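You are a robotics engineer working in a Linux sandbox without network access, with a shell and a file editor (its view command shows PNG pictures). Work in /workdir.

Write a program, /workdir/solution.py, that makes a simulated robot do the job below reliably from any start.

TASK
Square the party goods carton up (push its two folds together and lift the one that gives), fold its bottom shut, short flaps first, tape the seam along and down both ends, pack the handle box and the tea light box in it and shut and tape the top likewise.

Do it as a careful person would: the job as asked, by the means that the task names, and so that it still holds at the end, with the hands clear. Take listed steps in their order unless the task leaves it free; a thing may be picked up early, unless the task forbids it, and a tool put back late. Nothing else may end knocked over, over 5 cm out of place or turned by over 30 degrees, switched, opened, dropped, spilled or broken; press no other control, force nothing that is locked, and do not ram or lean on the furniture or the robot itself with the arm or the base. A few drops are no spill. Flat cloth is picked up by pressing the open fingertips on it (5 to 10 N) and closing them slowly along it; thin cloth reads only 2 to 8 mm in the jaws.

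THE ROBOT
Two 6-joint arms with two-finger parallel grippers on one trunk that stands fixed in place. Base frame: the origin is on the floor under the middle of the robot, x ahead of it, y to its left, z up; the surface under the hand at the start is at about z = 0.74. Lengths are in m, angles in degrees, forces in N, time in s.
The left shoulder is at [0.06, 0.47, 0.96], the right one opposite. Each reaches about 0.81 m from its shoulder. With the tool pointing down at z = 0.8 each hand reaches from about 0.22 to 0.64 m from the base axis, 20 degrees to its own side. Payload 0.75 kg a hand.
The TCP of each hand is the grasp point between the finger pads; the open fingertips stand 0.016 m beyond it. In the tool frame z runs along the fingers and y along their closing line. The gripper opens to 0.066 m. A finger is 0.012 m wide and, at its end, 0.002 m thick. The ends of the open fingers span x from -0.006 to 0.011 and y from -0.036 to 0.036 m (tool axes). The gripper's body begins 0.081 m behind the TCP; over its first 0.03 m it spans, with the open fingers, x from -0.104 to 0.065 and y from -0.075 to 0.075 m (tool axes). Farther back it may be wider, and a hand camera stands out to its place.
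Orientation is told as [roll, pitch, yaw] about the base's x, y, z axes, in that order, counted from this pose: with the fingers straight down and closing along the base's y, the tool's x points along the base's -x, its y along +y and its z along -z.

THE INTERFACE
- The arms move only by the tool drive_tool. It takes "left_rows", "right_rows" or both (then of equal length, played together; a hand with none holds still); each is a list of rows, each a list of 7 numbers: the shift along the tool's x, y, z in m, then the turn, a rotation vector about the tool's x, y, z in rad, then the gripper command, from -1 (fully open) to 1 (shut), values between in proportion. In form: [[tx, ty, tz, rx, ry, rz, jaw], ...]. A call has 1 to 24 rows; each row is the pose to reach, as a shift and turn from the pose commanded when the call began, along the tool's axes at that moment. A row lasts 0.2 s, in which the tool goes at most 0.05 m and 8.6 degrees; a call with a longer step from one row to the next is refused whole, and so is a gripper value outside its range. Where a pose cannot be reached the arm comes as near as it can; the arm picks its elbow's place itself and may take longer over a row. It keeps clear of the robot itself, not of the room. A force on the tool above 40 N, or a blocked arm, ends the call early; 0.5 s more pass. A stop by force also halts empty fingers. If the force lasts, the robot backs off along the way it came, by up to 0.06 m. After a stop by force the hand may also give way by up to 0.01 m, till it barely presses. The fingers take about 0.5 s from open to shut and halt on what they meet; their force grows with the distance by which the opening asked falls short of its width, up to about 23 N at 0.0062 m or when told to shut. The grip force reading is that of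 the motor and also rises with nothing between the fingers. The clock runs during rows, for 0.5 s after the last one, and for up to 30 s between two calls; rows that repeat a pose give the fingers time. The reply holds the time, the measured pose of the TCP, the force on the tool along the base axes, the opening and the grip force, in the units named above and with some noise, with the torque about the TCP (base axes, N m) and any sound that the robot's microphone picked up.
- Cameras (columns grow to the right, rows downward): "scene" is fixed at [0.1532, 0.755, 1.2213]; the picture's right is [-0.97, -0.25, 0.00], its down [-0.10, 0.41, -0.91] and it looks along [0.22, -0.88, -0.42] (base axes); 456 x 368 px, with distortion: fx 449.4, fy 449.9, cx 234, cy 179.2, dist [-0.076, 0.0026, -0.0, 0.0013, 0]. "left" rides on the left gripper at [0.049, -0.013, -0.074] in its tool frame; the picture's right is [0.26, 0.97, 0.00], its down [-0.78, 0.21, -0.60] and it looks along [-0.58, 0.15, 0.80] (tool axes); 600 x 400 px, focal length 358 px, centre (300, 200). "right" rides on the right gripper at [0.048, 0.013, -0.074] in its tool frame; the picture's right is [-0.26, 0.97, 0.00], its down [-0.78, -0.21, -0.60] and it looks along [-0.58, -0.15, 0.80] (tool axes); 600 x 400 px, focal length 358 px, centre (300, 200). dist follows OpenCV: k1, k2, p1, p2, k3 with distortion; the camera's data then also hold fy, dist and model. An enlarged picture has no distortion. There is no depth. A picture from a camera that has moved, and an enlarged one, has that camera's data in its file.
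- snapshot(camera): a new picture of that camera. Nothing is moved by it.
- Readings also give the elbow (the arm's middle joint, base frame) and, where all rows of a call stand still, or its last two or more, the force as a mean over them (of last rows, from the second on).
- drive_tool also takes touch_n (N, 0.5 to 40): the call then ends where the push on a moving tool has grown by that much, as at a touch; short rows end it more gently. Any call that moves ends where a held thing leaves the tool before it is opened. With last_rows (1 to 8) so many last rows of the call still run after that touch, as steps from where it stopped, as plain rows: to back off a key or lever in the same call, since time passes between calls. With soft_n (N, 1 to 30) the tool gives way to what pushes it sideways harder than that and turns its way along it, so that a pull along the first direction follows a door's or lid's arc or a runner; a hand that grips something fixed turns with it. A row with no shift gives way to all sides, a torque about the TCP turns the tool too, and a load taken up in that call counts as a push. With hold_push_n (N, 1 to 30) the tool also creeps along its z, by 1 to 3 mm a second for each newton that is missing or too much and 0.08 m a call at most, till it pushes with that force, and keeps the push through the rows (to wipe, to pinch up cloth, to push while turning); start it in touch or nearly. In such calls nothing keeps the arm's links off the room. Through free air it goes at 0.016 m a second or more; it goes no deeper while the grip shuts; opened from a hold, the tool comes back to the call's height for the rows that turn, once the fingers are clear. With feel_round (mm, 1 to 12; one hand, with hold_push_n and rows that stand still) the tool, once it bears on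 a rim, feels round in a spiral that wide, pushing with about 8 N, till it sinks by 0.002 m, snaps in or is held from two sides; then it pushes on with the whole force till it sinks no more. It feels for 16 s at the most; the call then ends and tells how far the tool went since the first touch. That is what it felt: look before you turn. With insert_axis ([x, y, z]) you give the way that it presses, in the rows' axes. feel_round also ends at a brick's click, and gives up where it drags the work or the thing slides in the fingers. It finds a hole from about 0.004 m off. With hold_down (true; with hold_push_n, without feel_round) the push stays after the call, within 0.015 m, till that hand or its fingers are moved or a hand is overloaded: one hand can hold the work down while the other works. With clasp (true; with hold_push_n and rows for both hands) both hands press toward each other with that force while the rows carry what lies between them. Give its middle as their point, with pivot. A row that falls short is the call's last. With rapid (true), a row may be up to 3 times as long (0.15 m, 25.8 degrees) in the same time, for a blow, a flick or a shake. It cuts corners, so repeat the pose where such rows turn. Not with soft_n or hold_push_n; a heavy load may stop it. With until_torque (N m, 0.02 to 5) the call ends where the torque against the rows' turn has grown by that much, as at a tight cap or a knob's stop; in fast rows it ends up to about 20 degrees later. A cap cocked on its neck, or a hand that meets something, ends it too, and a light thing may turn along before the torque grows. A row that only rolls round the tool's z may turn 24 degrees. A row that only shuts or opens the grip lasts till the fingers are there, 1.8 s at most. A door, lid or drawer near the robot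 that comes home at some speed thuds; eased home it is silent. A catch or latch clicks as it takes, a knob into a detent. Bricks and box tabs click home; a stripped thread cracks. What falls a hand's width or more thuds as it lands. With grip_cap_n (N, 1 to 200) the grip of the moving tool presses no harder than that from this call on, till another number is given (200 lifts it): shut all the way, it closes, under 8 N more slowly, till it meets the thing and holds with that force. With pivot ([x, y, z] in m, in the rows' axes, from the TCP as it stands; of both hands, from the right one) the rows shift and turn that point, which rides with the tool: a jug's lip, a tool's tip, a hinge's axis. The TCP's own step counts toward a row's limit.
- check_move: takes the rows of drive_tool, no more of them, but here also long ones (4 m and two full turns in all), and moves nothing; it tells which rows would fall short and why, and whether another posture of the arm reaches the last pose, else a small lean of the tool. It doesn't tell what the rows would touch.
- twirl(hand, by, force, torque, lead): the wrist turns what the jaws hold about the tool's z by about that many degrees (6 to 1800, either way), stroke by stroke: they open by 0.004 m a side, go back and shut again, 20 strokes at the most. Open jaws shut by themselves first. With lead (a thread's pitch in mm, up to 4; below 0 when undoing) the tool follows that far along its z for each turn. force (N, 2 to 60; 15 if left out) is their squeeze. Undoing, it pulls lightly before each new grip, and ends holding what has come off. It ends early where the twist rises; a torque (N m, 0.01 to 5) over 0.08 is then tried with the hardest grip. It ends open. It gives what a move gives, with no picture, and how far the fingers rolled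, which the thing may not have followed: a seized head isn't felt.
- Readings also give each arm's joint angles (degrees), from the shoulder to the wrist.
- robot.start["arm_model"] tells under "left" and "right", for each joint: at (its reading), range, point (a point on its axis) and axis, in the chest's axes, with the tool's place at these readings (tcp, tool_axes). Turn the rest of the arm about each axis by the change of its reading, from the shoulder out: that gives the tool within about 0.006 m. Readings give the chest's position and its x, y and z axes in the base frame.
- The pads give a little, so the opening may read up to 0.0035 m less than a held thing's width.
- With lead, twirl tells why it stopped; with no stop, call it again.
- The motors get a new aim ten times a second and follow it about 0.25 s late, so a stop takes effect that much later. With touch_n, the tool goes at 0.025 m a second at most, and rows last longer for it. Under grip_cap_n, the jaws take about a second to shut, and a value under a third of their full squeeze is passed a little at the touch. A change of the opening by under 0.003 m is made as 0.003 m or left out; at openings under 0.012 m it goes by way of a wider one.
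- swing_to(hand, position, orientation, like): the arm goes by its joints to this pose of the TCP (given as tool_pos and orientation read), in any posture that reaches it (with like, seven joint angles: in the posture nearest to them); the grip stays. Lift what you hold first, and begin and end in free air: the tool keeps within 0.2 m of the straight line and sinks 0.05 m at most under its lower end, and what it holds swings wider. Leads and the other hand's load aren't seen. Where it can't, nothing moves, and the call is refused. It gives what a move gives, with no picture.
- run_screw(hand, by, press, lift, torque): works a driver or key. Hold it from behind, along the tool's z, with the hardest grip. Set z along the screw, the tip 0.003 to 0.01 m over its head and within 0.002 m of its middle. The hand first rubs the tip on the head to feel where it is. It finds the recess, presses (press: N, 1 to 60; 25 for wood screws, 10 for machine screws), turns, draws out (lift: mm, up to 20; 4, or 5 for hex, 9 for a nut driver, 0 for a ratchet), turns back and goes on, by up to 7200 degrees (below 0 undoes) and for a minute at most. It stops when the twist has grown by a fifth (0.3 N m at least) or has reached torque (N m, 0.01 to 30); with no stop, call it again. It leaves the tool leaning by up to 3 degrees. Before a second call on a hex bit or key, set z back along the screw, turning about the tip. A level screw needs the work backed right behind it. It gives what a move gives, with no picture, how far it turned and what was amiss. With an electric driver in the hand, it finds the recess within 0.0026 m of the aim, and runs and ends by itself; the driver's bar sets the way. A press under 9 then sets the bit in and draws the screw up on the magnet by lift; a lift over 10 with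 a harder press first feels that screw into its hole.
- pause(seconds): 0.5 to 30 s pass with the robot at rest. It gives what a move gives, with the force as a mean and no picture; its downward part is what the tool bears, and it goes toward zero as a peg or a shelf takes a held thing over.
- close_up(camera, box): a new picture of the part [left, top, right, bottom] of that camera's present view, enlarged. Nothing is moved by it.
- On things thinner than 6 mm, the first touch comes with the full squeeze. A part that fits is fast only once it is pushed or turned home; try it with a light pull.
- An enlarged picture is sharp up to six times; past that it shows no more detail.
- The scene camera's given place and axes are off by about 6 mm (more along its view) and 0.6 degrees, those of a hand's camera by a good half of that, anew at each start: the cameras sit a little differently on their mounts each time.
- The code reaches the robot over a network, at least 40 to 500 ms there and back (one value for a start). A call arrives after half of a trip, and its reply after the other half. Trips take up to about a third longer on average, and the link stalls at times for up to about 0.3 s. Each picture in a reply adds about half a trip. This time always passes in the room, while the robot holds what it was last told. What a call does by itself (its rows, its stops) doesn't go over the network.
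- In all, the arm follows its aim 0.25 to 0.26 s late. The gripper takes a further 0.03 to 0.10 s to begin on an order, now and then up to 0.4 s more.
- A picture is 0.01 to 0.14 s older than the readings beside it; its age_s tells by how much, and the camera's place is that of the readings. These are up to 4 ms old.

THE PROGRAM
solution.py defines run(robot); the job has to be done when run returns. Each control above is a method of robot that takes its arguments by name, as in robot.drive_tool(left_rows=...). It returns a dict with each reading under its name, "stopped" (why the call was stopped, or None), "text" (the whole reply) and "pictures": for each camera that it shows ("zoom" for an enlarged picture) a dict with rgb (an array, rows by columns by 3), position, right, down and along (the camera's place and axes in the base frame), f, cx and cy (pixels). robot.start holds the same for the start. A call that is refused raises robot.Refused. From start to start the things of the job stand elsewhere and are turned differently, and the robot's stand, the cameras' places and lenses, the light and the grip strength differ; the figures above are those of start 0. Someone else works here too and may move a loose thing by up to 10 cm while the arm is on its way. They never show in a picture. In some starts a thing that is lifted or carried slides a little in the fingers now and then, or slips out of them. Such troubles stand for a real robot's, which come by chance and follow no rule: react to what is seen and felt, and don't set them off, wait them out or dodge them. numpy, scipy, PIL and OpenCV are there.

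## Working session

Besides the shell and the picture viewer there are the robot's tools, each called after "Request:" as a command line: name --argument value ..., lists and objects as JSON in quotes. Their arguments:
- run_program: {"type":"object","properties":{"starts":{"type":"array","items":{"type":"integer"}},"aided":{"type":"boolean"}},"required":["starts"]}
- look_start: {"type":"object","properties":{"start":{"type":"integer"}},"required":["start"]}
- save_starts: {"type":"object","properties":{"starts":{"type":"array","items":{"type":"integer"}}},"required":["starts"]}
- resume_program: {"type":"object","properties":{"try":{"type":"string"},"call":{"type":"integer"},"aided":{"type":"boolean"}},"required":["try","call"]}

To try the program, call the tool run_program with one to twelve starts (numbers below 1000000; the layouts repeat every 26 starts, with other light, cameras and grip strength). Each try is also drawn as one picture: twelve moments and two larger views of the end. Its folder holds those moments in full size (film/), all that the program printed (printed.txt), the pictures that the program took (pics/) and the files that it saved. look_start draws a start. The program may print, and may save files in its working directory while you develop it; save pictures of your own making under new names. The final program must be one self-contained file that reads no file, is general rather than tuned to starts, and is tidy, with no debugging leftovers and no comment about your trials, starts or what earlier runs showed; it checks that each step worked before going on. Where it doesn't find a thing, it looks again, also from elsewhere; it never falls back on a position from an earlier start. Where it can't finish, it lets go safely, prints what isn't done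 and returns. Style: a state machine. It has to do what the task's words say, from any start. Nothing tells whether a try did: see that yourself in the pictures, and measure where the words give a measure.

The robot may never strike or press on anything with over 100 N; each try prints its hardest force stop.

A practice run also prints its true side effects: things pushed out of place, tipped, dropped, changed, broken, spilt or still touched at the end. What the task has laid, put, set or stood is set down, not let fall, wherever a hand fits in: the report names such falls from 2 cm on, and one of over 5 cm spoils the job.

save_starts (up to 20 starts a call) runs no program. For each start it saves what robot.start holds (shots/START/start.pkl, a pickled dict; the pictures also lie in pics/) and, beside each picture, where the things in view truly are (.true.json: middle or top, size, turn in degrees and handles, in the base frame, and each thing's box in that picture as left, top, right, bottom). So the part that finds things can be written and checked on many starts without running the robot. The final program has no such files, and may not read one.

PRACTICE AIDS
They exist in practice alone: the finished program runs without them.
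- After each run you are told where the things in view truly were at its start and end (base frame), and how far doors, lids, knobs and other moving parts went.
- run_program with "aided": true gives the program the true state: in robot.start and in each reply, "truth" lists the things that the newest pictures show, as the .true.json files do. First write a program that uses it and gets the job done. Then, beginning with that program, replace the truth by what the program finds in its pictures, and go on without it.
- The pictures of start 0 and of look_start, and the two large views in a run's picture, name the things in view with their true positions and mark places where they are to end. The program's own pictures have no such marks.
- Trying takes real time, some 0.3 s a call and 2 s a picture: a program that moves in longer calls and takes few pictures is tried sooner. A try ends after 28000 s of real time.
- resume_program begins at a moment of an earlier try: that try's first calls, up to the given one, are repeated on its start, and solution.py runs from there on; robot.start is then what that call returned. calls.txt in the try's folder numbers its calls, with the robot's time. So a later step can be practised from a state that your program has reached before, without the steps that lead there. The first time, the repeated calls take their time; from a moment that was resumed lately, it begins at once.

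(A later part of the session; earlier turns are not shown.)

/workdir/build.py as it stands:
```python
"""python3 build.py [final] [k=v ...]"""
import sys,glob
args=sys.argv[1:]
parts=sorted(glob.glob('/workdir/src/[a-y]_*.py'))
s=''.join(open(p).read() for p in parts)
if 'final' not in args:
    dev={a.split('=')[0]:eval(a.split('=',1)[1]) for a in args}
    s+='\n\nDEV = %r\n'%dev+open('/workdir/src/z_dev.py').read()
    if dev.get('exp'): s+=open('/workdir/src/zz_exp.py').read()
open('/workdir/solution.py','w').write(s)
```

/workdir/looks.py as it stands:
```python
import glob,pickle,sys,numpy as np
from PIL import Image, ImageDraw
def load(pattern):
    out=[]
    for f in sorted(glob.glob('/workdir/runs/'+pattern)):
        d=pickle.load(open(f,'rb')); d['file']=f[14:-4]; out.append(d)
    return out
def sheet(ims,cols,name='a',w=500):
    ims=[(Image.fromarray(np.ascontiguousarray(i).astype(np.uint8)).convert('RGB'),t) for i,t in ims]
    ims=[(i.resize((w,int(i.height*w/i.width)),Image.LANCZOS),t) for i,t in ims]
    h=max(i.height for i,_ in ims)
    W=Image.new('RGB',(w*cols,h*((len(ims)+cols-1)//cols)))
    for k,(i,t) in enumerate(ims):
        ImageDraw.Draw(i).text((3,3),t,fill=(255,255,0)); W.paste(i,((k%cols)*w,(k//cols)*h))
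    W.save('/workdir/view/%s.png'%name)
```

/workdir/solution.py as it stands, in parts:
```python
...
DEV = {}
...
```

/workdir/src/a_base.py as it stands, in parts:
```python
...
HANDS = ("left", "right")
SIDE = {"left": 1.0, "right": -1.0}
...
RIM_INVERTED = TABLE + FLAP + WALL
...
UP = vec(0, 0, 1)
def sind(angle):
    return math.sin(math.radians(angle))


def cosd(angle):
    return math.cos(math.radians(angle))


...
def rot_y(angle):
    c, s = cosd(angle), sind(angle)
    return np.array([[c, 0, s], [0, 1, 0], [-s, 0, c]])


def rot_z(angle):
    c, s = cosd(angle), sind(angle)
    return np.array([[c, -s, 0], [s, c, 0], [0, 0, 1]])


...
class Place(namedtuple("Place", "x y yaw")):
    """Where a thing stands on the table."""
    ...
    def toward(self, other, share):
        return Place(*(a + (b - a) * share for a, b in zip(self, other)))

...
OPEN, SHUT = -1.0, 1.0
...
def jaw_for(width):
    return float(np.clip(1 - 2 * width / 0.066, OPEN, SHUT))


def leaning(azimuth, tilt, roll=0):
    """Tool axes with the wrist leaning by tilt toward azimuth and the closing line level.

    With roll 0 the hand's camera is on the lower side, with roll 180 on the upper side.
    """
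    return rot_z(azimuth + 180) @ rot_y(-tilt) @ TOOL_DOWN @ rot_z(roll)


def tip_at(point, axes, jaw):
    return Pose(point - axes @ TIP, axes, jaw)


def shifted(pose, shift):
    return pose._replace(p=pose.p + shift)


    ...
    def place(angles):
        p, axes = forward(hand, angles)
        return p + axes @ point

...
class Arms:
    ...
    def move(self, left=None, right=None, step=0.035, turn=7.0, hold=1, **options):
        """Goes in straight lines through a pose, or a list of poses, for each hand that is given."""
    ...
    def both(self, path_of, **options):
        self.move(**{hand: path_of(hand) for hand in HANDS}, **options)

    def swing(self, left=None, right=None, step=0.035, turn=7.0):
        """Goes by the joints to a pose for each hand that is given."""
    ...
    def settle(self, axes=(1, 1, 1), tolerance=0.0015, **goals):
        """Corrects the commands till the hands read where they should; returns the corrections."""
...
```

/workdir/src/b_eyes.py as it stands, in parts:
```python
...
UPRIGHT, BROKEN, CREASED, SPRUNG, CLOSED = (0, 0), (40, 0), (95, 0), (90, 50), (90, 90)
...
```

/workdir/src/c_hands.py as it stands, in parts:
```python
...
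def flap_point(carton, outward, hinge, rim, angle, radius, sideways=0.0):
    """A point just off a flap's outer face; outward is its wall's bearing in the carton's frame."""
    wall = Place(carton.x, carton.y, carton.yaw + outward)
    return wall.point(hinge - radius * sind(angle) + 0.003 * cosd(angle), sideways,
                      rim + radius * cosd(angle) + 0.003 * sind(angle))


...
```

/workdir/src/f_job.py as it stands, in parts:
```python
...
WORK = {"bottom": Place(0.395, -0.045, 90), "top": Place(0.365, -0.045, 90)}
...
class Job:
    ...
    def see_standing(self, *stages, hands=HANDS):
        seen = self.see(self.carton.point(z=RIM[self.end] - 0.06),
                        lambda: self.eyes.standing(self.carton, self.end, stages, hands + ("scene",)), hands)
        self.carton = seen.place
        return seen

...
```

```bash
cd /workdir; cat runs/109_start19/log.txt | cut -c1-200 | grep -v "seam\|roller_on_top" | sed -n '20,200p'
```

```text
span -0.0076
span -0.0141
== [72] bottom check_standing t=165
   [76] stands False sup 0.30 0.93
== [76] bottom stand_up t=170
   [80] lying (333 -38 93.2)err(1 -1 0.2) open 82 lw=80 sup 0.92
span -0.0073
span -0.0142
== [89] bottom check_standing t=206
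   [93] stands False sup 0.54 0.91
== [93] bottom stand_up t=211
   [97] lying (394 -39 92.6)err(5 -2 0.6) open 81 lw=80 sup 0.91
span -0.0085
span -0.013
== [106] bottom check_standing t=247
   [110] stands True sup 0.79 0.37
== [110] bottom loosen_flaps t=252
   [114] standing (504 -64 85.1) skew -6 short [-0. -0.] long [ 5. -2.] |  sup 0.82
flap 0.0026
flap 0.0029
== [127] bottom loosen_flaps t=294
   [131] standing (397 -47 94.8) skew -2 short [2. 5.] long [ 6. -0.] | lbf=3 lw=87 rbf=5 sup 0.88
== [131] bottom fold_short_flaps t=298
   [135] standing (397 -47 94.8) skew -2 short [18.  5.] long [ 5. -0.] | lbf=3 lw=87 rbf=5 sup 0.88 0.88 0.77
== [143] bottom fold_short_flaps t=328
   [148] standing (387 -54 100.2) skew -3 short [30. 14.] long [ 0. -1.] | lbf=22 lw=86 rbf=33 sup 0.86 0.78 0.77
== [156] bottom fold_short_flaps t=362
   [161] standing (393 -72 103.5) skew -2 short [28. 37.] long [-1. -2.] | lbf=22 lw=88 rbf=35 sup 0.82 0.84 0.72
== [171] bottom fold_short_flaps t=398
   [175] standing (392 -72 103.0) skew -2 short [83. 86.] long [-2. -1.] | lbf=102 lw=88 rbf=102 sup 0.80 0.83 0.86
== [175] bottom turn_for_taping t=404
   [179] standing (392 -72 103.0) skew -2 short [90. 87.] long [-2. -1.] | lbf=102 lw=88 rbf=102 sup 0.85
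flap 0.0026
== [186] bottom turn_for_taping t=428
   [190] standing (372 -131 169.4)err(9 -2 0.4) skew -3 short [90. 85.] long [ 3. -2.] | lbf=97 lw=88 rbf=98 sup 0.84
== [190] bottom fold_long_flaps t=432
   [206] standing (363 -136 167.2)err(-1 -1 0.2) skew -2 short [86. 87.] long [92. 94.] | bbf=90 btf=-2 fbf=87 ftf=10 lbf=90 lw=88 rbf=93 sup 0.87 0.79
== [206] bottom take_gun t=469
   [209] gun (466 -560 4.2) sup 0.57
   [215] gun_below (491 -562 0.0)err(9 -1 -3.0) sup 0.93
   [219] gun_below (493 -562 -0.7)err(10 -1 -3.7) sup 0.94
== [229] bottom tape_far_end t=527
   [233] roller (366 -139 167.0)err(1 -4 -0.0) at (-160 51 988) hand (139 25 172) err (2 -0 1) sup 0.85 0.83
   [236] roller (366 -141 167.1)err(1 -5 0.1) at (-163 -1 957) hand (141 24 172) err (-1 1 2) sup 0.86 0.85
== [279] bottom tape_near_end t=613
== [310] bottom check_tape t=663
rips {'far': 6, 'top': 11, 'near': 4}
== [313] bottom return_gun t=669
== [321] bottom check_gun_home t=698
   [324] gun (484 -542 3.1)err(2 5 0.1) sup 0.74
== [324] bottom turn_over t=703
   [329] standing (373 -126 168.1)err(5 -4 0.1) skew -2 short [89. 86.] long [85. 88.] | bbf=90 fbf=89 lbf=91 lw=88 sup 0.90 0.85
span -0.0067
span 0.0069
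== [340] top turn_back t=751
   [344] standing (369 -110 162.3)err(8 3 0.3) skew -3 short [-0.  1.] long [3. 1.] |  sup 0.94
flap 0.0026
== [351] top turn_back t=775
   [355] standing (378 -31 92.9) skew -2 short [10.  3.] long [0. 2.] | lw=92 sup 0.90
flap 0.0026
== [363] top turn_back t=797
   [367] standing (373 -42 93.1) skew -2 short [2. 3.] long [-1.  3.] | lw=92 sup 0.92
== [367] top pack t=801
   [371] standing (374 -41 93.1) skew -2 short [1. 3.] long [1. 3.] | lw=92 sup 0.91
   [374] boxes h(354 303 -92.4)err(-5 2 0.6) sup 0.97
   [378] box_below h(358 306 -96.3)err(-1 5 -3.3) sup 0.94
   [381] box_below h(352 299 -98.2)err(-7 -2 -5.2) sup 0.96
pack handle box 0.0018944460585440526 [-0.0149 -0.032   0.786 ]
== [398] top check_packed t=858
      colour area 0.69
   [401] packed True sup 
== [401] top pack t=865
   [406] standing (389 -41 93.2) skew -2 short [2. 3.] long [0. 3.] | lw=92 sup 0.91
   [409] boxes t(479 261 -5.8)err(-3 -2 0.2) sup 0.95
   [413] box_below t(485 263 -8.5)err(3 -0 -2.5) sup 0.96
   [419] box_below t(482 256 -10.3)err(-0 -7 -4.3) sup 0.96
   !! ('stopped in row 2 (left hand): the force on the tool passed its limit at 40 N (the readings are from after the stop)',) [('pack', 1883), ('pack', 1312), ('settle', 333), ('drive', 303)]
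pack: stopped in row 2 (left hand): the force on the tool passed its limit at 40 N (the readings are from after the stop)
== [433] top recover t=923
   left [ 0.3748 -0.0543  0.9003] [52.6, 47.8, 0.0, 48.9, 21.4, 70.0, -39.7] [-6.8, 9.0, -1.0] 0.0445
   right [ 0.266  -0.3432  1.1551] [20.5, -25.5, 0.0, 97.9, 13.7, 99.3, -56.4] [-0.5, 0.3, -0.1] 0.0659
== [443] top check_packed t=951
      colour area 0.0
   [446] packed False sup 
== [446] top pack t=958
   [451] standing (388 -41 93.2) skew -2 short [2. 3.] long [1. 3.] | lw=92 sup 0.92
   [454] boxes t(482 258 -5.1)err(-2 -2 0.9) sup 0.96
   [459] box_below t(486 261 -8.4)err(2 1 -2.4) sup 0.97
   [462] box_below t(483 253 -9.9)err(-1 -7 -3.9) sup 0.96
pack tea light box 0.018976571485193272 [-0.0207  0.0211  0.7968]
== [479] top check_packed t=1023
      colour area 0.73
   [482] packed True sup 
== [482] top loosen_flaps t=1030
   [487] standing (401 -49 92.0) skew -2 short [1. 3.] long [0. 1.] | lw=92 sup 0.91
flap 0.0029
flap 0.0026
== [497] top loosen_flaps t=1068
   [501] standing (357 -50 95.1) skew -2 short [0. 8.] long [-0.  0.] | ltf=6 lw=92 rtf=3 sup 0.92
== [501] top fold_short_flaps t=1073
   [505] standing (363 -55 94.4) skew -2 short [ 0. 10.] long [-1.  0.] | ltf=6 lw=92 rtf=3 sup 0.93 0.91 0.83
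== [513] top fold_short_flaps t=1103
   [518] standing (362 -66 98.9) skew -2 short [21. 43.] long [-0.  1.] | ltf=37 lw=92 rtf=18 sup 0.92 0.94 0.84
== [526] top fold_short_flaps t=1136
   [531] standing (363 -81 100.9) skew -2 short [21. 44.] long [0. 0.] | ltf=38 lw=92 rtf=19 sup 0.92 0.95 0.81
== [539] top fold_short_flaps t=1170
   [544] standing (367 -99 103.0) skew -2 short [21. 45.] long [ 0. -0.] | ltf=39 lw=92 rtf=19 sup 0.91 0.95 0.79
== [552] top fold_short_flaps t=1204
   [557] standing (373 -116 104.9) skew -2 short [21. 45.] long [0. 0.] | ltf=40 lw=92 rtf=20 sup 0.91 0.94 0.79
== [565] top fold_short_flaps t=1238
   [570] standing (379 -133 106.3) skew -2 short [22. 46.] long [0. 0.] | ltf=40 lw=92 rtf=21 sup 0.92 0.94 0.82
== [578] top fold_short_flaps t=1271
   [583] standing (385 -147 107.9) skew -2 short [22. 46.] long [ 1. -0.] | ltf=40 lw=92 rtf=21 sup 0.92 0.93 0.83
   !! ('left hand out of reach, approached as far as the arm can: row 4 (row 4: joint 2 at its end (1 is at the shoulder)',) [('fold_short_flaps', 1768), ('crease_short_flaps', 1130), ('drive', 303)]
fold_short_flaps: left hand out of reach, approached as far as the arm can: row 4 (row 4: joint 2 at its end (1 is at the shoulder)
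== [593] top recover t=1307
   left [ 0.3602 -0.0677  0.8636] [60.4, 67.1, 0.0, 15.0, 1.5, 92.4, 128.6] [3.6, -6.0, -0.7] 0.0
   right [ 0.4097 -0.2224  0.8825] [32.3, 20.5, 0.0, 97.2, 7.2, 62.1, 61.0] [1.1, -0.2, -5.4] 0.0
== [597] top fold_short_flaps t=1317
   [601] standing (380 -126 103.1) skew -2 short [54. 41.] long [ 0. -0.] | ltf=89 lw=92 rtf=84 sup 0.91 0.93 0.92
== [612] top fold_short_flaps t=1350
   [616] standing (380 -126 102.0) skew -2 short [53. 45.] long [ 0. -0.] | ltf=90 lw=92 rtf=88 sup 0.90 0.93 0.92
== [627] top fold_short_flaps t=1385
== [627] top give_up t=1385
END top None ['fold the top shut', 'tape the top']
```

```bash
cd /workdir; grep "roll:" runs/109_start19/trace.txt | head -27 | cut -c1-160; echo; grep -h blocked runs/*/trace.txt | cut -c1-150 | tail -20; for s in 3 0 7; do grep "roll:" runs/109_start$s/trace.txt | sed -n '4,7p'| cut -c1-160; done; grep -A3 "make_room" runs/109_start21/log.txt | grep "boxes\|park" | cut -c1-200
```

```text
[47] roll:998 l (490 95 1041) d(-1 1 -2) F(-12 4 0) w66 r (330 -279 1047) d(-0 1 3) F(1 -1 2) w66   
[48] roll:999 l (476 66 847) d(-3 -0 -0) F(-11 5 5) w66 r (342 -250 851) d(0 3 3) F(-2 -1 5) w66   
[49] roll:1000 l (462 29 847) d(-1 0 -1) F(-11 7 5) w66 r (356 -214 848) d(-1 2 0) F(-3 -3 -2) w66   
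[50] roll:1001 l (451 10 848) d(39 28 -0) F(-6 16 5) w66 r (357 -203 848) d(1 -7 -3) F(-10 -12 -3) w65   
[51] roll:1004 l (380 78 861) d(34 25 -11) F(10 9 -10) w66 r (363 -155 872) d(10 -12 2) F(-7 -14 5) w65   
[52] roll:1006 l (415 82 925) d(40 35 -1) F(-4 21 4) w65 r (399 -155 938) d(17 -18 13) F(-8 -17 14) w65   
[53] roll:1011 l (418 82 907) d(43 35 9) F(-4 23 12) w64 r (403 -158 914) d(21 -20 18) F(-7 -20 18) w65   
[54] roll:1012 l (411 107 900) d(1 -1 -8) F(7 -4 -7) w66 r (410 -195 903) d(0 4 -5) F(5 2 -7) w66   
[55] roll:1013 l (412 167 1095) d(2 -2 -8) F(-1 -0 -5) w66 r (412 -259 1096) d(2 -0 -7) F(2 0 -4) w66   
[64] roll:998 l (302 147 1047) d(-2 -1 4) F(2 0 2) w66 r (324 -259 1046) d(0 1 2) F(1 -1 3) w66   
[65] roll:999 l (305 118 848) d(-0 0 0) F(-3 2 6) w66 r (323 -225 853) d(0 4 5) F(-4 -2 4) w66   
[66] roll:1000 l (306 78 849) d(-1 0 2) F(-4 4 5) w66 r (320 -187 851) d(-0 2 4) F(-3 -2 3) w66   
[67] roll:1001 l (310 68 851) d(23 17 -2) F(-2 19 4) w66 r (312 -172 851) d(12 -11 2) F(-2 -17 1) w66   
[68] roll:1004 l (381 79 872) d(35 26 -0) F(-2 18 4) w66 r (362 -158 871) d(9 -14 1) F(-8 -17 3) w66   
[69] roll:1006 l (414 80 927) d(39 33 1) F(-3 20 5) w65 r (393 -152 935) d(11 -14 10) F(-8 -16 14) w65   
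[70] roll:1011 l (415 81 903) d(41 34 1) F(-2 19 4) w65 r (386 -147 911) d(4 -10 10) F(-12 -16 14) w66   
[71] roll:1012 l (409 107 902) d(-1 -2 -6) F(7 -3 -7) w66 r (410 -194 904) d(0 4 -5) F(6 2 -6) w66   
[72] roll:1013 l (411 168 1095) d(1 -1 -8) F(1 -1 -5) w66 r (412 -260 1098) d(2 -1 -6) F(0 1 -4) w66   
[81] roll:998 l (303 151 1047) d(-1 -0 4) F(0 -0 2) w66 r (325 -255 1047) d(-2 1 4) F(1 -0 2) w66   
[82] roll:999 l (307 121 848) d(1 -0 1) F(-4 4 5) w66 r (325 -224 851) d(-0 1 4) F(-3 -1 4) w66   
[83] roll:1000 l (308 81 850) d(0 0 3) F(-3 3 4) w66 r (323 -184 852) d(0 2 4) F(-4 -2 4) w66   
[84] roll:1001 l (311 71 852) d(22 17 -1) F(-2 18 4) w66 r (314 -169 852) d(12 -12 3) F(-3 -18 3) w66   
[85] roll:1004 l (383 80 872) d(37 27 -0) F(-4 18 4) w66 r (361 -155 870) d(8 -12 0) F(-9 -17 3) w66   
[86] roll:1006 l (412 79 927) d(37 32 1) F(-4 18 5) w65 r (393 -153 935) d(11 -15 10) F(-8 -16 11) w65   
[87] roll:1011 l (414 81 904) d(40 33 1) F(-2 16 5) w65 r (386 -147 907) d(4 -10 6) F(-9 -14 9) w66   
[88] roll:1012 l (412 107 901) d(2 -1 -8) F(7 -3 -7) w66 r (410 -195 904) d(0 4 -5) F(5 1 -7) w66   
[89] roll:1013 l (412 167 1093) d(2 -2 -11) F(-1 -1 -5) w66 r (412 -258 1096) d(2 0 -8) F(2 1 -4) w66   

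[108] shut_long_flaps:504 l (485 -11 974) d(86 69 35) F(1 3 -0) w66 r (418 -179 967) d(30 -43 23) F(4 -2 -2) w66 stopped in row 18 (left hand): the ar
[289] roll:952 l (418 -37 941) d(91 36 84) F(-5 4 0) w66 r (368 -214 940) d(35 -19 86) F(-0 1 -2) w66 stopped in row 4 (left hand): the arm was blocke
[92] roll:980 l (381 266 853) d(34 40 6) F(1 1 -2) w66 r (342 4 857) d(26 -21 2) F(-1 -1 -0) w66 stopped in row 7 (left hand): the arm was blocked (ha
[105] roll:980 l (390 241 850) d(34 42 3) F(1 -0 -3) w66 r (338 -18 855) d(17 -19 -1) F(-1 -0 0) w66 stopped in row 7 (left hand): the arm was blocked
[118] roll:980 l (392 218 850) d(37 43 3) F(0 1 0) w66 r (326 -38 854) d(11 -16 -2) F(-1 -1 0) w66 stopped in row 7 (left hand): the arm was blocked (
[94] roll:1001 l (401 90 856) d(50 42 5) F(1 -1 -1) w66 r (379 -173 854) d(24 -28 5) F(-0 -0 -0) w66 stopped in row 7 (left hand): the arm was blocked
[111] roll:1001 l (411 73 853) d(52 45 2) F(0 -0 0) w66 r (368 -187 851) d(17 -25 2) F(0 0 1) w66 stopped in row 8 (left hand): the arm was blocked (h
[128] roll:1001 l (420 54 854) d(58 47 3) F(1 -1 -1) w66 r (366 -204 851) d(15 -24 1) F(-1 -0 1) w66 stopped in row 9 (left hand): the arm was blocked
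[105] roll:1001 l (398 5 855) d(56 39 2) F(-4 28 7) w66 r (362 -249 852) d(15 -21 4) F(-8 -22 6) w65   
[106] roll:1004 l (380 80 858) d(34 28 -15) F(6 16 -11) w66 r (383 -175 872) d(30 -32 2) F(-4 -23 4) w66   
[107] roll:1006 l (410 81 926) d(35 34 -0) F(-8 24 3) w66 r (417 -174 927) d(35 -37 2) F(-4 -23 3) w66   
[108] roll:1011 l (410 81 911) d(35 34 2) F(-7 24 4) w66 r (419 -174 914) d(37 -37 6) F(-3 -21 7) w66   
[103] roll:1001 l (387 -44 857) d(54 31 1) F(-4 25 8) w66 r (374 -289 849) d(11 -18 2) F(-2 -19 2) w66   
[104] roll:1004 l (381 80 860) d(35 28 -12) F(8 14 -10) w66 r (366 -164 866) d(14 -21 -4) F(-7 -22 1) w66   
[105] roll:1006 l (407 80 921) d(32 32 -5) F(-7 25 1) w66 r (411 -169 931) d(29 -31 6) F(-5 -21 6) w66   
[106] roll:1011 l (407 79 903) d(32 32 -6) F(-6 24 1) w66 r (412 -169 913) d(30 -31 5) F(-4 -21 6) w66   
[67] roll:1001 l (433 70 853) d(51 37 5) F(7 13 6) w65 r (334 -151 853) d(1 -3 1) F(-6 -11 3) w66   
[68] roll:1004 l (372 76 860) d(26 24 -12) F(6 12 -11) w66 r (374 -160 874) d(21 -17 4) F(-4 -14 5) w66   
[69] roll:1006 l (401 73 925) d(27 26 -1) F(-7 21 4) w66 r (404 -164 923) d(21 -26 -1) F(-4 -19 2) w66   
[70] roll:1011 l (402 73 910) d(27 26 -1) F(-6 21 5) w66 r (404 -164 909) d(22 -26 -1) F(-4 -19 2) w66   
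   [7] boxes h(532 254 -52.3)err(5 -2 -0.3) t(667 88 23.3)err(13 -14 0.3) sup 0.93 0.76
park handle box Place(x=np.float64(0.5323975299902332), y=np.float64(0.2543533473848139), yaw=np.float64(-52.302206835136936)) Grasp(flip=0, pitch=10, roll=0, offset=0) Place(x=0.365, y=np.float64(0.2
   [34] boxes h(376 197 -3.3)err(6 -27 -1.3) t(665 88 23.0)err(11 -14 0.0) sup 0.79 0.78
   !! ('the tea light box cannot be moved out of the way',) [('make_room', 1690), ('park', 1713)]
   [39] boxes h(377 208 -3.4)err(7 -16 -1.4) t(667 90 22.9)err(13 -12 -0.1) sup 0.75 0.80
   !! ('the tea light box cannot be moved out of the way',) [('make_room', 1690), ('park', 1713)]
   [44] boxes h(376 202 -3.3)err(6 -22 -1.3) t(666 90 23.2)err(12 -12 0.2) sup 0.76 0.80
   !! ('the tea light box cannot be moved out of the way',) [('make_room', 1690), ('park', 1713)]
```

View /workdir/runs/109_start19/film.png

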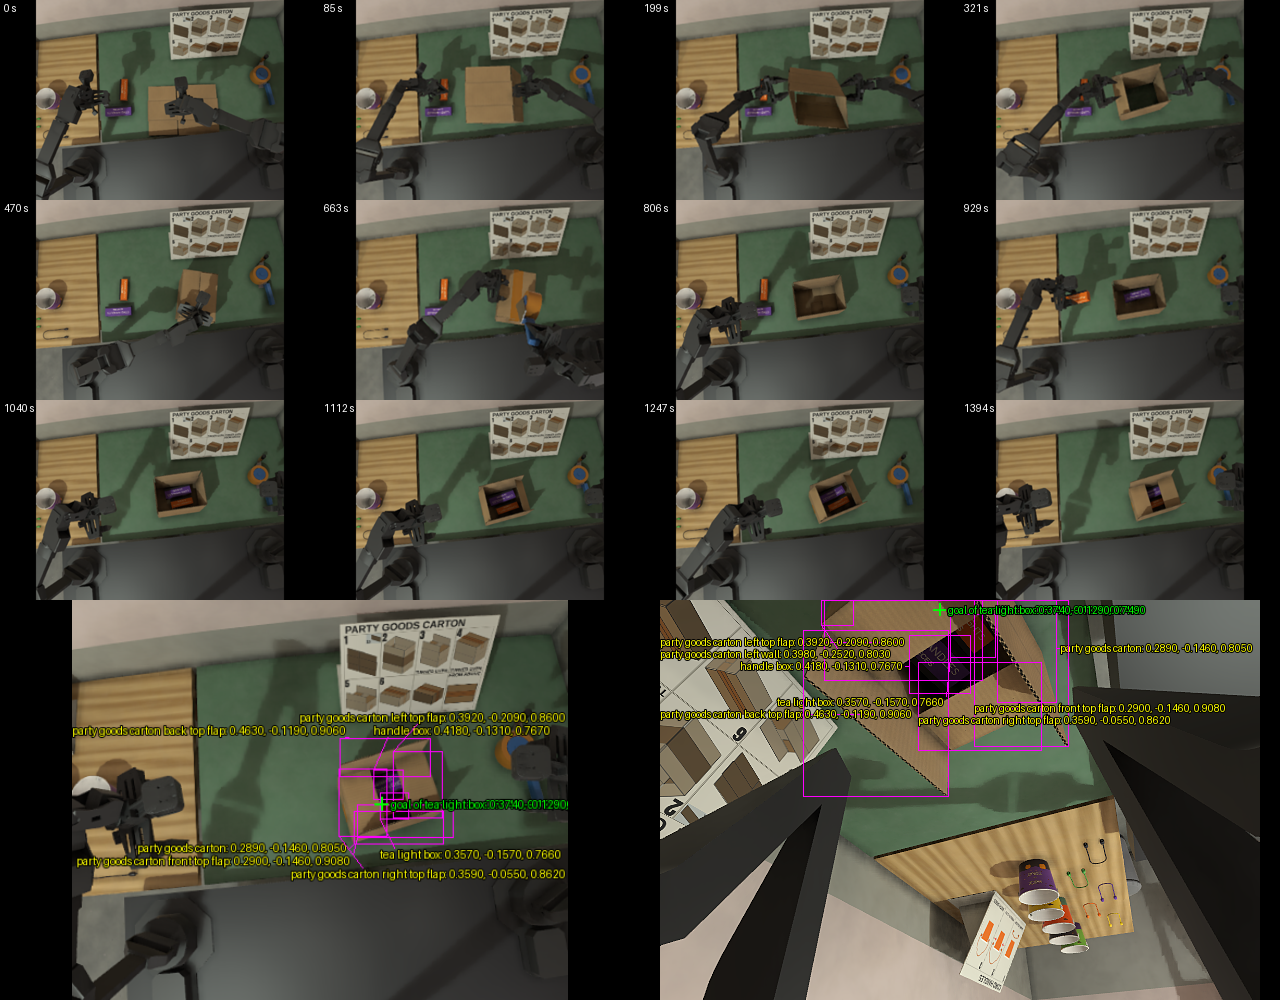

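```bash
cd /workdir; cat > src/zz_exp.py <<'EOF'


def experiment(job):
    arms, work = job.arms, job.work
    carton, rim = job.see_standing(UPRIGHT).place, RIM_INVERTED

    def fingers(hand, angle, radius, tilt):
        outward = 90 - 90 * SIDE[hand]
        point = flap_point(carton, outward, 0.12, rim, angle, radius)
        return tip_at(point, leaning(carton.yaw + outward, tilt, 180), OPEN)

    stages = [(-8, 0.07, 80), (0, 0.07, 76), (10, 0.07, 72), (18, 0.069, 65), (25, 0.068, 58), (32, 0.066, 53), (40, 0.064, 48), (52, 0.055, 48)]
    arms.swing(**{hand: shifted(fingers(hand, -50, 0.085, 55), 0.09 * UP) for hand in HANDS})
    arms.both(lambda hand: fingers(hand, -35, 0.075, 78))
    arms.settle(tolerance=0.003, **{hand: fingers(hand, -35, 0.075, 78) for hand in HANDS})
    arms.move(left=fingers("left", *stages[0]), right=[fingers("right", -25, 0.045, 80), fingers("right", 6, 0.04, 80)], step=0.015, hold=0)
    for stage in stages[1:] + [(58, 0.028, 52)]:
        arms.move(left=fingers("left", *stage), step=0.015, hold=0)
    for stage in [(-16, 0.045, 80), (-12, 0.07, 80)] + stages:
        arms.move(right=fingers("right", *stage), step=0.015, hold=0)
EOF
python3 build.py "resume=('109_start7',111)" "spy='scene'" exp=1; cat strip.py
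```

```text
"""python3 strip.py RUN first count [cols] [l t r b] : scene pictures of a run"""
import sys,glob; sys.path.insert(0,'/workdir')
from looks import *
fs=sorted(glob.glob('/workdir/runs/%s*/pics/*_scene.png'%sys.argv[1])); a,n=int(sys.argv[2]),int(sys.argv[3]); cols=int(sys.argv[4]) if len(sys.argv)>4 else 4
fs=fs[a:][:n]; box=[int(v) for v in sys.argv[5:9]]
sheet([(np.array((Image.open(f).crop(box) if box else Image.open(f)).convert('RGB')),f.split('/')[-1]) for f in fs],cols,w=1200//cols)
```

Request:
resume_program --try "109_start7" --call 111 --aided true

```text
start 7: the program ran to its end; ended at 237 s after 52 calls; force stops 0; side effects: parcel back bottom is still touched; parcel right bottom is still touched; parcel left bottom is still touched; parcel front bottom is still touched; picture: runs/110_start7/film.png
truly, at the start (base frame, m): party goods carton middle [0.387, -0.025, 0.742], turned -90.0 degrees; handle box middle [0.359, 0.245, 0.759], turned -70.0 degrees; party goods carton inside top [0.332, -0.025, 0.828], turned -90.0 degrees; tea light box middle [0.573, 0.256, 0.758], turned 177.0 degrees; party goods carton left bottom flap middle [0.287, 0.011, 0.749], turned to 0.0 degrees (shut 90.0, open 0.0); party goods carton front bottom flap middle [0.283, -0.025, 0.742], turned to 0.0 degrees (shut 90.0, open 0.0); party goods carton back bottom flap middle [0.282, -0.194, 0.752], turned to 0.0 degrees (shut 90.0, open 0.0); party goods carton left wall middle [0.387, 0.01, 0.749], turned to 2.0 degrees (shut 90.0, open 0.0); party goods carton back wall middle [0.386, -0.195, 0.752], turned to 178.0 degrees (shut 90.0, open 0.0); party goods carton left top flap middle [0.487, 0.009, 0.749], turned to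 0.0 degrees (shut 90.0, open 0.0); party goods carton front top flap middle [0.491, -0.026, 0.742], turned to 0.0 degrees (shut 90.0, open 0.0); party goods carton back top flap middle [0.49, -0.196, 0.752], turned to 0.0 degrees (shut 90.0, open 0.0)
truly, at the end (base frame, m): party goods carton middle [0.278, -0.054, 0.886], turned -44.0 degrees; handle box middle [0.369, 0.281, 0.759], turned 4.0 degrees; party goods carton inside top [0.338, 0.008, 0.941], turned -44.0 degrees; tea light box middle [0.573, 0.256, 0.758], turned 177.0 degrees; party goods carton right bottom flap middle [0.449, -0.12, 0.986], turned to 7.8 degrees (shut 90.0, open 0.0); party goods carton back bottom flap middle [0.45, -0.026, 0.99], turned to -3.1 degrees (shut 90.0, open 0.0); party goods carton left bottom flap middle [0.277, 0.04, 0.986], turned to 4.4 degrees (shut 90.0, open 0.0); party goods carton right wall middle [0.45, -0.126, 0.886], turned to 51.7 degrees (shut 90.0, open 0.0); party goods carton back wall middle [0.449, -0.028, 0.886], turned to 128.3 degrees (shut 90.0, open 0.0); party goods carton left wall middle [0.276, 0.044, 0.886], turned to 51.7 degrees (shut 90.0, open 0.0); party goods carton front bottom flap middle [0.277, -0.055, 0.99], turned to -1.4 degrees (shut 90.0, open 0.0); party goods carton right top flap middle [0.45, -0.126, 0.787], turned to -0.0 degrees (shut 90.0, open 0.0); party goods carton back top flap middle [0.448, -0.028, 0.783], turned to 0.6 degrees (shut 90.0, open 0.0); party goods carton left top flap middle [0.276, 0.044, 0.787], turned to 0.0 degrees (shut 90.0, open 0.0); party goods carton front top flap middle [0.278, -0.054, 0.783], turned to 1.0 degrees (shut 90.0, open 0.0); carton leaflet middle [0.753, -0.084,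 0.873], turned -92.0 degrees
truly, parts that move: party goods carton left bottom flap turns from 90 (shut) to 0 (open) degrees: 0 at the start, -4.9 to 15.3 on the way, 4.4 at the end; party goods carton front bottom flap turns from 90 (shut) to 0 (open) degrees: 0 at the start, -2 to 0.6 on the way, -1.4 at the end; party goods carton back bottom flap turns from 90 (shut) to 0 (open) degrees: 0 at the start, -5.9 to 0.1 on the way, -3.1 at the end; party goods carton left wall turns from 90 (shut) to 0 (open) degrees: 2 at the start, 2 to 128 on the way, 51.7 at the end; party goods carton back wall turns from 90 (shut) to 0 (open) degrees: 178 at the start, 52 to 178 on the way, 128.3 at the end; party goods carton left top flap turns from 90 (shut) to 0 (open) degrees: 0 at the start, 0 to 0 on the way, 0 at the end; party goods carton front top flap turns from 90 (shut) to 0 (open) degrees: 0 at the start, 0 to 2.1 on the way, 1 at the end; party goods carton back top flap turns from 90 (shut) to 0 (open) degrees: 0 at the start, 0 to 2.4 on the way, 0.6 at the end
```

```bash
cd /workdir; cut -c1-200 runs/110_start7/trace.txt; python3 strip.py 110 4 16 4 130 30 380 260
```

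```text
[113] see:1649 l (286 250 1214) d(1 1 -3) F(-0 1 -5) w66 r (287 -348 1215) d(2 -1 -2) F(5 2 5) w66   [('carton right wall', 87.0), ('carton left wall', 87.0)]
[118] experiment:2124 l (357 142 1116) d(-1 2 5) F(1 -0 4) w66 r (376 -244 1112) d(-1 -0 2) F(-1 0 3) w66   C [389 -52 886] -87.0 90 lw [87.0, 1.2, 4.3, 0.0]
[120] experiment:2124 l (384 139 1091) d(-1 1 2) F(2 -1 2) w66 r (399 -236 1090) d(-1 -0 2) F(-0 1 2) w66   C [389 -52 886] -87.0 90 lw [87.0, 1.2, 4.3, 0.0]
[122] experiment:2125 l (386 115 1009) d(1 -2 4) F(0 0 3) w66 r (399 -212 1009) d(-0 2 4) F(-0 1 3) w66   C [389 -52 886] -87.0 90 lw [87.0, 1.2, 4.3, 0.0]
[124] experiment:2126 l (386 117 1006) d(1 -2 4) F(1 -1 3) w66 r (399 -214 1006) d(-0 2 3) F(0 1 3) w66   C [389 -52 886] -87.0 90 lw [87.0, 1.2, 4.3, 0.0]
[126] experiment:2127 l (386 85 1014) d(-1 1 -1) F(-6 3 1) w66 r (396 -168 988) d(-1 -1 2) F(-5 -2 1) w66   C [389 -50 886] -87.0 90 lw [85.2, 1.2, 6.4, 0.0]
[128] experiment:2129 l (387 76 1009) d(0 2 -7) F(-2 1 -3) w66   C [389 -50 886] -87.0 90 lw [85.1, 1.2, 6.4, 0.0]
[130] experiment:2129 l (389 66 1006) d(1 4 -9) F(0 1 -5) w66   C [389 -50 886] -87.0 90 lw [85.1, 5.9, 6.4, 0.0]
[132] experiment:2129 l (389 56 1002) d(1 4 -11) F(0 1 -4) w66   C [372 -57 886] -78.0 90 lw [81.3, 7.3, 7.8, 0.0]
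[134] experiment:2129 l (391 51 1001) d(2 5 -8) F(-2 4 -2) w66   C [372 -60 886] -78.0 90 lw [79.8, 9.9, 10.9, 0.0]
[136] experiment:2129 l (394 46 1004) d(5 7 0) F(-7 8 -0) w66   C [374 -64 886] -78.0 90 lw [79.0, 10.9, 13.4, 0.0]
[138] experiment:2129 l (397 40 999) d(8 7 2) F(-8 10 -0) w66   C [376 -69 886] -78.0 90 lw [78.8, 13.7, 17.0, 0.0]
[140] experiment:2129 l (398 36 990) d(9 6 8) F(1 5 7) w65   C [378 -73 886] -78.0 90 lw [78.9, 15.3, 19.5, 0.0]
[142] experiment:2129 l (390 48 964) d(2 -1 0) F(5 -1 1) w66   C [375 -72 886] -77.0 90 lw [78.0, 7.3, 18.4, 0.0]
[144] experiment:2131 r (401 -182 988) d(3 2 -0) F(3 1 -1) w66   C [372 -72 886] -75.0 90 lw [77.0, 5.9, 8.6, 0.0]
[146] experiment:2131 r (397 -183 1006) d(-1 3 -8) F(1 1 -4) w66   C [372 -73 886] -75.0 90 lw [76.8, 5.1, 7.6, 0.0]
[148] experiment:2131 r (396 -182 1006) d(-2 -0 -8) F(0 -1 -5) w66   C [372 -73 886] -75.0 90 lw [76.7, 5.1, 7.6, 0.0]
[150] experiment:2131 r (399 -175 1008) d(2 -3 -8) F(1 -1 -6) w66   C [370 -72 887] -73.0 90 lw [76.1, 5.0, 11.0, 0.0]
[152] experiment:2131 r (400 -165 1007) d(3 -6 -8) F(2 -2 -5) w66   C [364 -68 886] -69.0 90 lw [72.1, 6.3, 14.6, 0.0]
[154] experiment:2131 r (396 -152 1005) d(-0 -2 -8) F(2 -1 -5) w66   C [378 -60 886] -58.0 90 lw [62.1, 6.5, 13.7, 0.0]
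[156] experiment:2131 r (398 -147 1001) d(1 -4 -8) F(1 -2 -3) w66   C [380 -56 886] -55.0 90 lw [58.4, 6.4, 13.5, 0.0]
[158] experiment:2131 r (399 -141 998) d(3 -5 -6) F(1 -2 -2) w66   C [376 -52 886] -51.0 90 lw [54.9, 6.3, 13.0, 0.0]
[160] experiment:2131 r (399 -134 999) d(3 -4 2) F(-5 -5 -1) w66   C [367 -48 886] -46.0 90 lw [51.1, 6.0, 10.5, 0.0]
[162] experiment:2131 r (399 -129 988) d(3 -2 5) F(-0 -1 3) w66   C [364 -41 886] -44.0 90 lw [51.7, 4.4, 7.8, 0.0]
```

View /workdir/view/a.png

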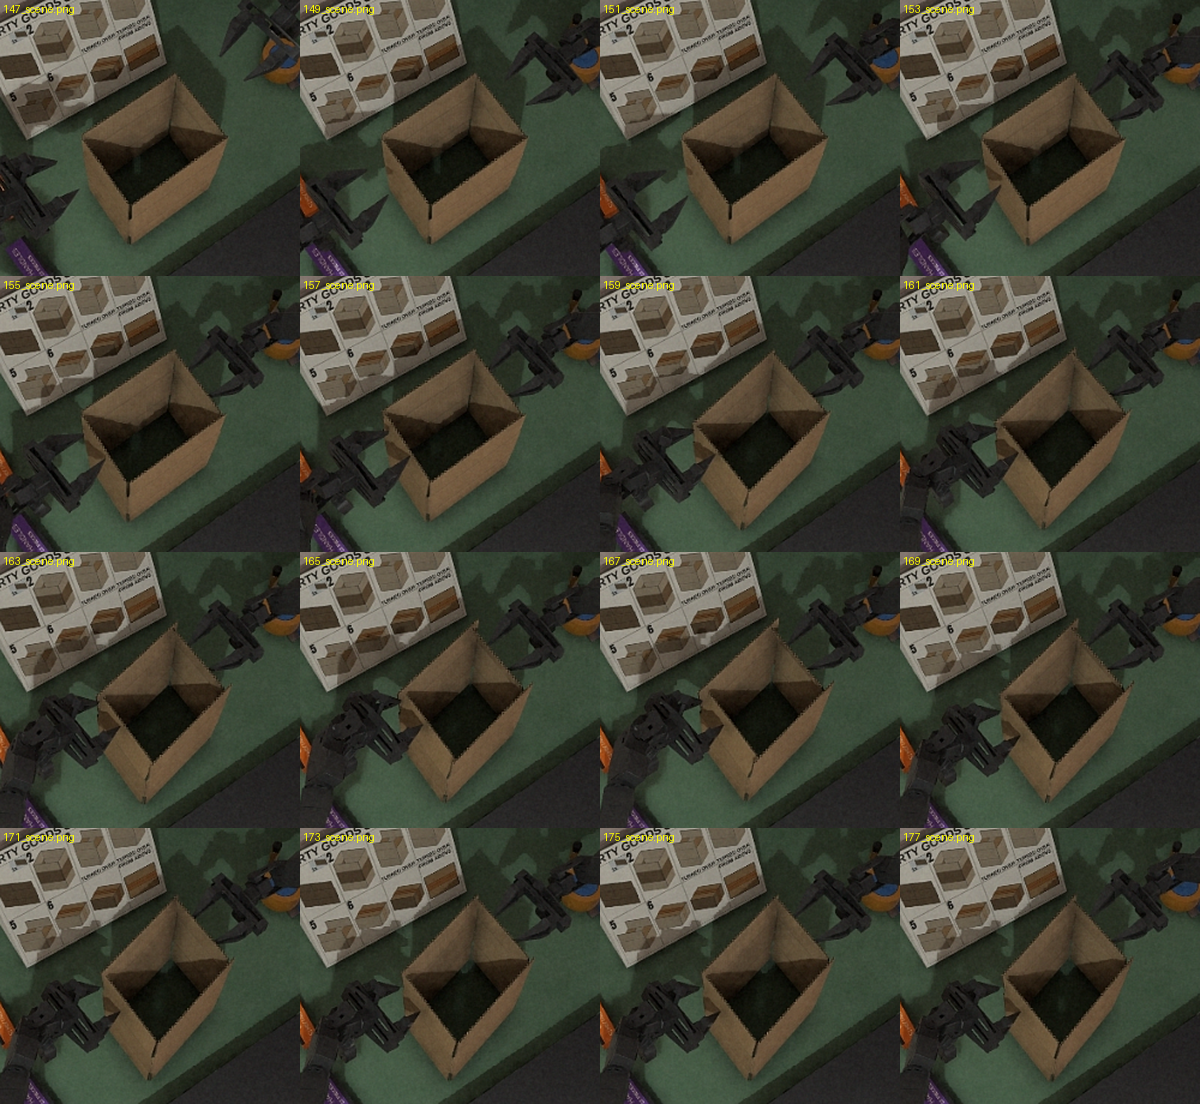

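```bash
cd /workdir; cat > src/zz_exp.py <<'EOF'


def experiment(job):
    arms, work = job.arms, job.work
    carton, rim = job.see_standing(UPRIGHT).place, RIM_INVERTED
    goal = WORK["bottom"]

    def cage(hand, place, angle, rise=0.0, jaw=None):
        wall = Place(place.x, place.y, place.yaw + 90 - 90 * SIDE[hand])
        lean = angle / 3
        opening = 0.027 * sind(angle + lean) + 0.004 * (angle > 0)
        axes = rot_z(wall.yaw) @ rot_y(lean) @ leaning(90 * SIDE[hand], 15)
        point = wall.point(0.122 - 0.058 * sind(angle) - opening / 2 * cosd(lean), -0.01 * SIDE[hand], rim + 0.058 * cosd(angle) + opening / 2 * sind(lean) + rise)
        return tip_at(point, axes, jaw if jaw is not None else (SHUT if DEV["exp"] == 1 else jaw_for(opening)))

    over = {hand: shifted(cage(hand, carton, 0, 0.06, OPEN), 0 * UP) for hand in HANDS}
    arms.swing(**over)
    trims = arms.settle(**over)
    arms.both(lambda hand: shifted(cage(hand, carton, 0, 0, OPEN), trims[hand]), step=0.02)
    arms.both(lambda hand: arms.command[hand]._replace(jaw=SHUT), hold=4, grip_cap_n=200)
    arms.both(lambda hand: [shifted(cage(hand, carton.toward(goal, share), 0, 0.002, SHUT), trims[hand]) for share in np.linspace(0, 1, 5)], step=0.012, turn=4)
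    if DEV["exp"] == 1:
        arms.both(lambda hand: arms.command[hand], grip_cap_n=8)
    for angle in range(8, 75, 8):
        arms.both(lambda hand: shifted(cage(hand, goal, angle), trims[hand]), step=0.005, hold=0)
    arms.both(lambda hand: shifted(cage(hand, goal, 45, 0.07, OPEN), trims[hand]), step=0.02, grip_cap_n=200)
    job.see_standing(BROKEN)
EOF
python3 build.py "resume=('109_start7',76)" "spy='scene'" exp=2
```

```text
(no output)
```

Request:
resume_program --try "109_start7" --call 76 --aided true

```text
start 7: the program ran to its end; ended at 167 s after 41 calls; force stops 0; side effects: none; picture: runs/111_start7/film.png
truly, at the start (base frame, m): party goods carton middle [0.387, -0.025, 0.742], turned -90.0 degrees; handle box middle [0.359, 0.245, 0.759], turned -70.0 degrees; party goods carton inside top [0.332, -0.025, 0.828], turned -90.0 degrees; tea light box middle [0.573, 0.256, 0.758], turned 177.0 degrees; party goods carton left bottom flap middle [0.287, 0.011, 0.749], turned to 0.0 degrees (shut 90.0, open 0.0); party goods carton front bottom flap middle [0.283, -0.025, 0.742], turned to 0.0 degrees (shut 90.0, open 0.0); party goods carton back bottom flap middle [0.282, -0.194, 0.752], turned to 0.0 degrees (shut 90.0, open 0.0); party goods carton left wall middle [0.387, 0.01, 0.749], turned to 2.0 degrees (shut 90.0, open 0.0); party goods carton back wall middle [0.386, -0.195, 0.752], turned to 178.0 degrees (shut 90.0, open 0.0); party goods carton left top flap middle [0.487, 0.009, 0.749], turned to 0.0 degrees (shut 90.0, open 0.0); party goods carton front top flap middle [0.491, -0.026, 0.742], turned to 0.0 degrees (shut 90.0, open 0.0); party goods carton back top flap middle [0.49, -0.196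, 0.752], turned to 0.0 degrees (shut 90.0, open 0.0)
truly, at the end (base frame, m): party goods carton middle [0.305, -0.038, 0.886], turned -89.0 degrees; handle box middle [0.369, 0.281, 0.759], turned 4.0 degrees; party goods carton inside top [0.392, -0.037, 0.941], turned -89.0 degrees; tea light box middle [0.573, 0.256, 0.758], turned 177.0 degrees; party goods carton right bottom flap middle [0.396, -0.143, 0.98], turned to 31.3 degrees (shut 90.0, open 0.0); party goods carton left bottom flap middle [0.388, 0.056, 0.981], turned to 30.2 degrees (shut 90.0, open 0.0); party goods carton front bottom flap middle [0.304, -0.038, 0.99], turned to -1.4 degrees (shut 90.0, open 0.0); party goods carton right wall middle [0.395, -0.166, 0.886], turned to 85.1 degrees (shut 90.0, open 0.0); party goods carton left wall middle [0.39, 0.078, 0.886], turned to 85.1 degrees (shut 90.0, open 0.0); party goods carton back bottom flap middle [0.48, -0.049, 0.99], turned to -1.5 degrees (shut 90.0, open 0.0)
truly, parts that move: party goods carton left bottom flap turns from 90 (shut) to 0 (open) degrees: 0 at the start, -3.3 to 63.5 on the way, 30.2 at the end; party goods carton front bottom flap turns from 90 (shut) to 0 (open) degrees: 0 at the start, -4.5 to 0.6 on the way, -1.4 at the end; party goods carton back bottom flap turns from 90 (shut) to 0 (open) degrees: 0 at the start, -4.6 to 0.1 on the way, -1.5 at the end; party goods carton left wall turns from 90 (shut) to 0 (open) degrees: 2 at the start, 2 to 128 on the way, 85.1 at the end; party goods carton back wall turns from 90 (shut) to 0 (open) degrees: 178 at the start, 52 to 178 on the way, 94.9 at the end; party goods carton left top flap turns from 90 (shut) to 0 (open) degrees: 0 at the start, 0 to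 0 on the way, 0 at the end; party goods carton front top flap turns from 90 (shut) to 0 (open) degrees: 0 at the start, -1.2 to 1.5 on the way, 1.5 at the end; party goods carton back top flap turns from 90 (shut) to 0 (open) degrees: 0 at the start, -1.1 to 2.8 on the way, -1.1 at the end
```

```bash
cd /workdir; cut -c1-200 runs/111_start7/trace.txt; cut -c1-200 runs/111_start7/log.txt
```

```text
[78] see:1649 l (287 255 1218) d(-1 2 1) F(-5 4 -9) w66 r (288 -347 1217) d(0 -4 0) F(-4 -0 -7) w66   [('carton left wall', 81.7), ('carton right wall', 81.7)]
[83] experiment:2128 l (383 89 1064) d(-1 2 0) F(-5 9 -3) w66 r (408 -160 1066) d(-2 -3 2) F(-6 -5 -3) w66   C [382 -40 886] -84.0 90 lw [81.7, 0.0, -0.0, 0.0]
[85] experiment:2129 l (385 85 1064) d(-0 1 0) F(-6 11 -7) w66 r (411 -156 1064) d(-1 -4 2) F(-6 -5 -4) w66   C [382 -40 886] -84.0 90 lw [81.7, 0.0, -0.0, 0.0]
[87] experiment:2130 l (385 84 993) d(1 -1 -11) F(7 -11 3) w66 r (414 -153 1008) d(2 -0 6) F(1 1 3) w66   C [382 -40 886] -84.0 90 lw [81.7, 0.0, -0.0, 0.0]
[89] experiment:2131 l (384 82 993) d(-0 -2 -11) F(5 -8 -0) w3 r (413 -152 1006) d(1 1 4) F(-1 -1 1) w3   C [380 -39 887] -83.0 90 lw [89.3, -0.9, -0.4, 0.0]
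[91] experiment:2132 l (403 74 1004) d(-3 -1 -1) F(-8 10 -5) w3 r (411 -162 1006) d(4 2 2) F(7 5 6) w3   C [389 -44 892] -88.0 90 lw [88.6, -3.3, 3.0, 0.0]
[93] experiment:2136 l (406 66 1004) d(-0 4 0) F(-6 8 -2) w10 r (409 -155 1001) d(3 -4 -1) F(3 2 3) w10   C [389 -45 886] -87.0 90 lw [83.3, 4.4, 4.4, 0.0]
[95] experiment:2136 l (413 58 1003) d(7 6 1) F(2 -1 3) w14 r (411 -148 1001) d(4 -7 0) F(1 -2 0) w15   C [393 -45 887] -89.0 90 lw [83.1, 9.5, 9.2, 0.0]
[97] experiment:2136 l (414 52 1003) d(8 9 3) F(0 5 3) w20 r (414 -141 1001) d(7 -10 2) F(2 -4 3) w20   C [396 -45 887] -89.0 90 lw [83.1, 13.7, 13.8, 0.0]
[99] experiment:2136 l (416 43 1000) d(10 9 3) F(2 1 5) w24 r (415 -132 999) d(8 -10 3) F(1 -4 3) w24   C [397 -45 886] -89.0 90 lw [83.4, 22.0, 21.4, 0.0]
[101] experiment:2136 l (416 31 994) d(10 6 1) F(6 -6 8) w27 r (416 -123 995) d(9 -9 3) F(1 -5 3) w26   C [398 -45 886] -89.0 90 lw [83.4, 34.6, 31.7, 0.0]
[103] experiment:2136 l (416 24 990) d(10 6 1) F(6 -3 9) w29 r (417 -115 990) d(10 -8 3) F(5 0 7) w30   C [398 -45 886] -89.0 90 lw [83.5, 42.5, 41.6, 0.0]
[105] experiment:2136 l (418 20 988) d(12 8 5) F(3 -0 8) w31 r (419 -112 989) d(12 -11 7) F(4 -1 10) w32   C [401 -45 886] -89.0 90 lw [83.9, 46.3, 45.7, 0.0]
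[107] experiment:2136 l (417 15 982) d(11 7 5) F(1 3 7) w35 r (418 -107 985) d(11 -10 10) F(1 -3 11) w35   C [400 -46 886] -89.0 90 lw [84.4, 55.1, 53.5, 0.0]
[109] experiment:2136 l (417 12 976) d(11 7 6) F(6 -4 9) w32 r (418 -101 978) d(11 -7 10) F(3 -4 11) w35   C [400 -44 886] -89.0 90 lw [85.5, 63.5, 64.3, 0.0]
[111] experiment:2137 l (408 22 1060) d(2 1 -1) F(-8 11 -7) w66 r (406 -111 1059) d(-1 -1 0) F(-5 -7 -4) w66   C [392 -44 886] -89.0 90 lw [85.1, 30.2, 31.3, 0.0]
[113] see:1649 l (282 260 1216) d(3 -2 -1) F(4 -4 6) w66 r (280 -337 1215) d(1 -3 -2) F(4 2 5) w66   [('carton right wall', 85.1), ('carton left wall', 85.1)]
   [82] standing (387 -36 96.1) skew -8 short [3. 2.] long [ 1. -0.] | lw=82 sup 0.91
   [117] standing (394 -39 91.2) skew -5 short [34. 32.] long [ 2. -2.] | lbf=30 lw=85 rbf=31 sup 0.87
```

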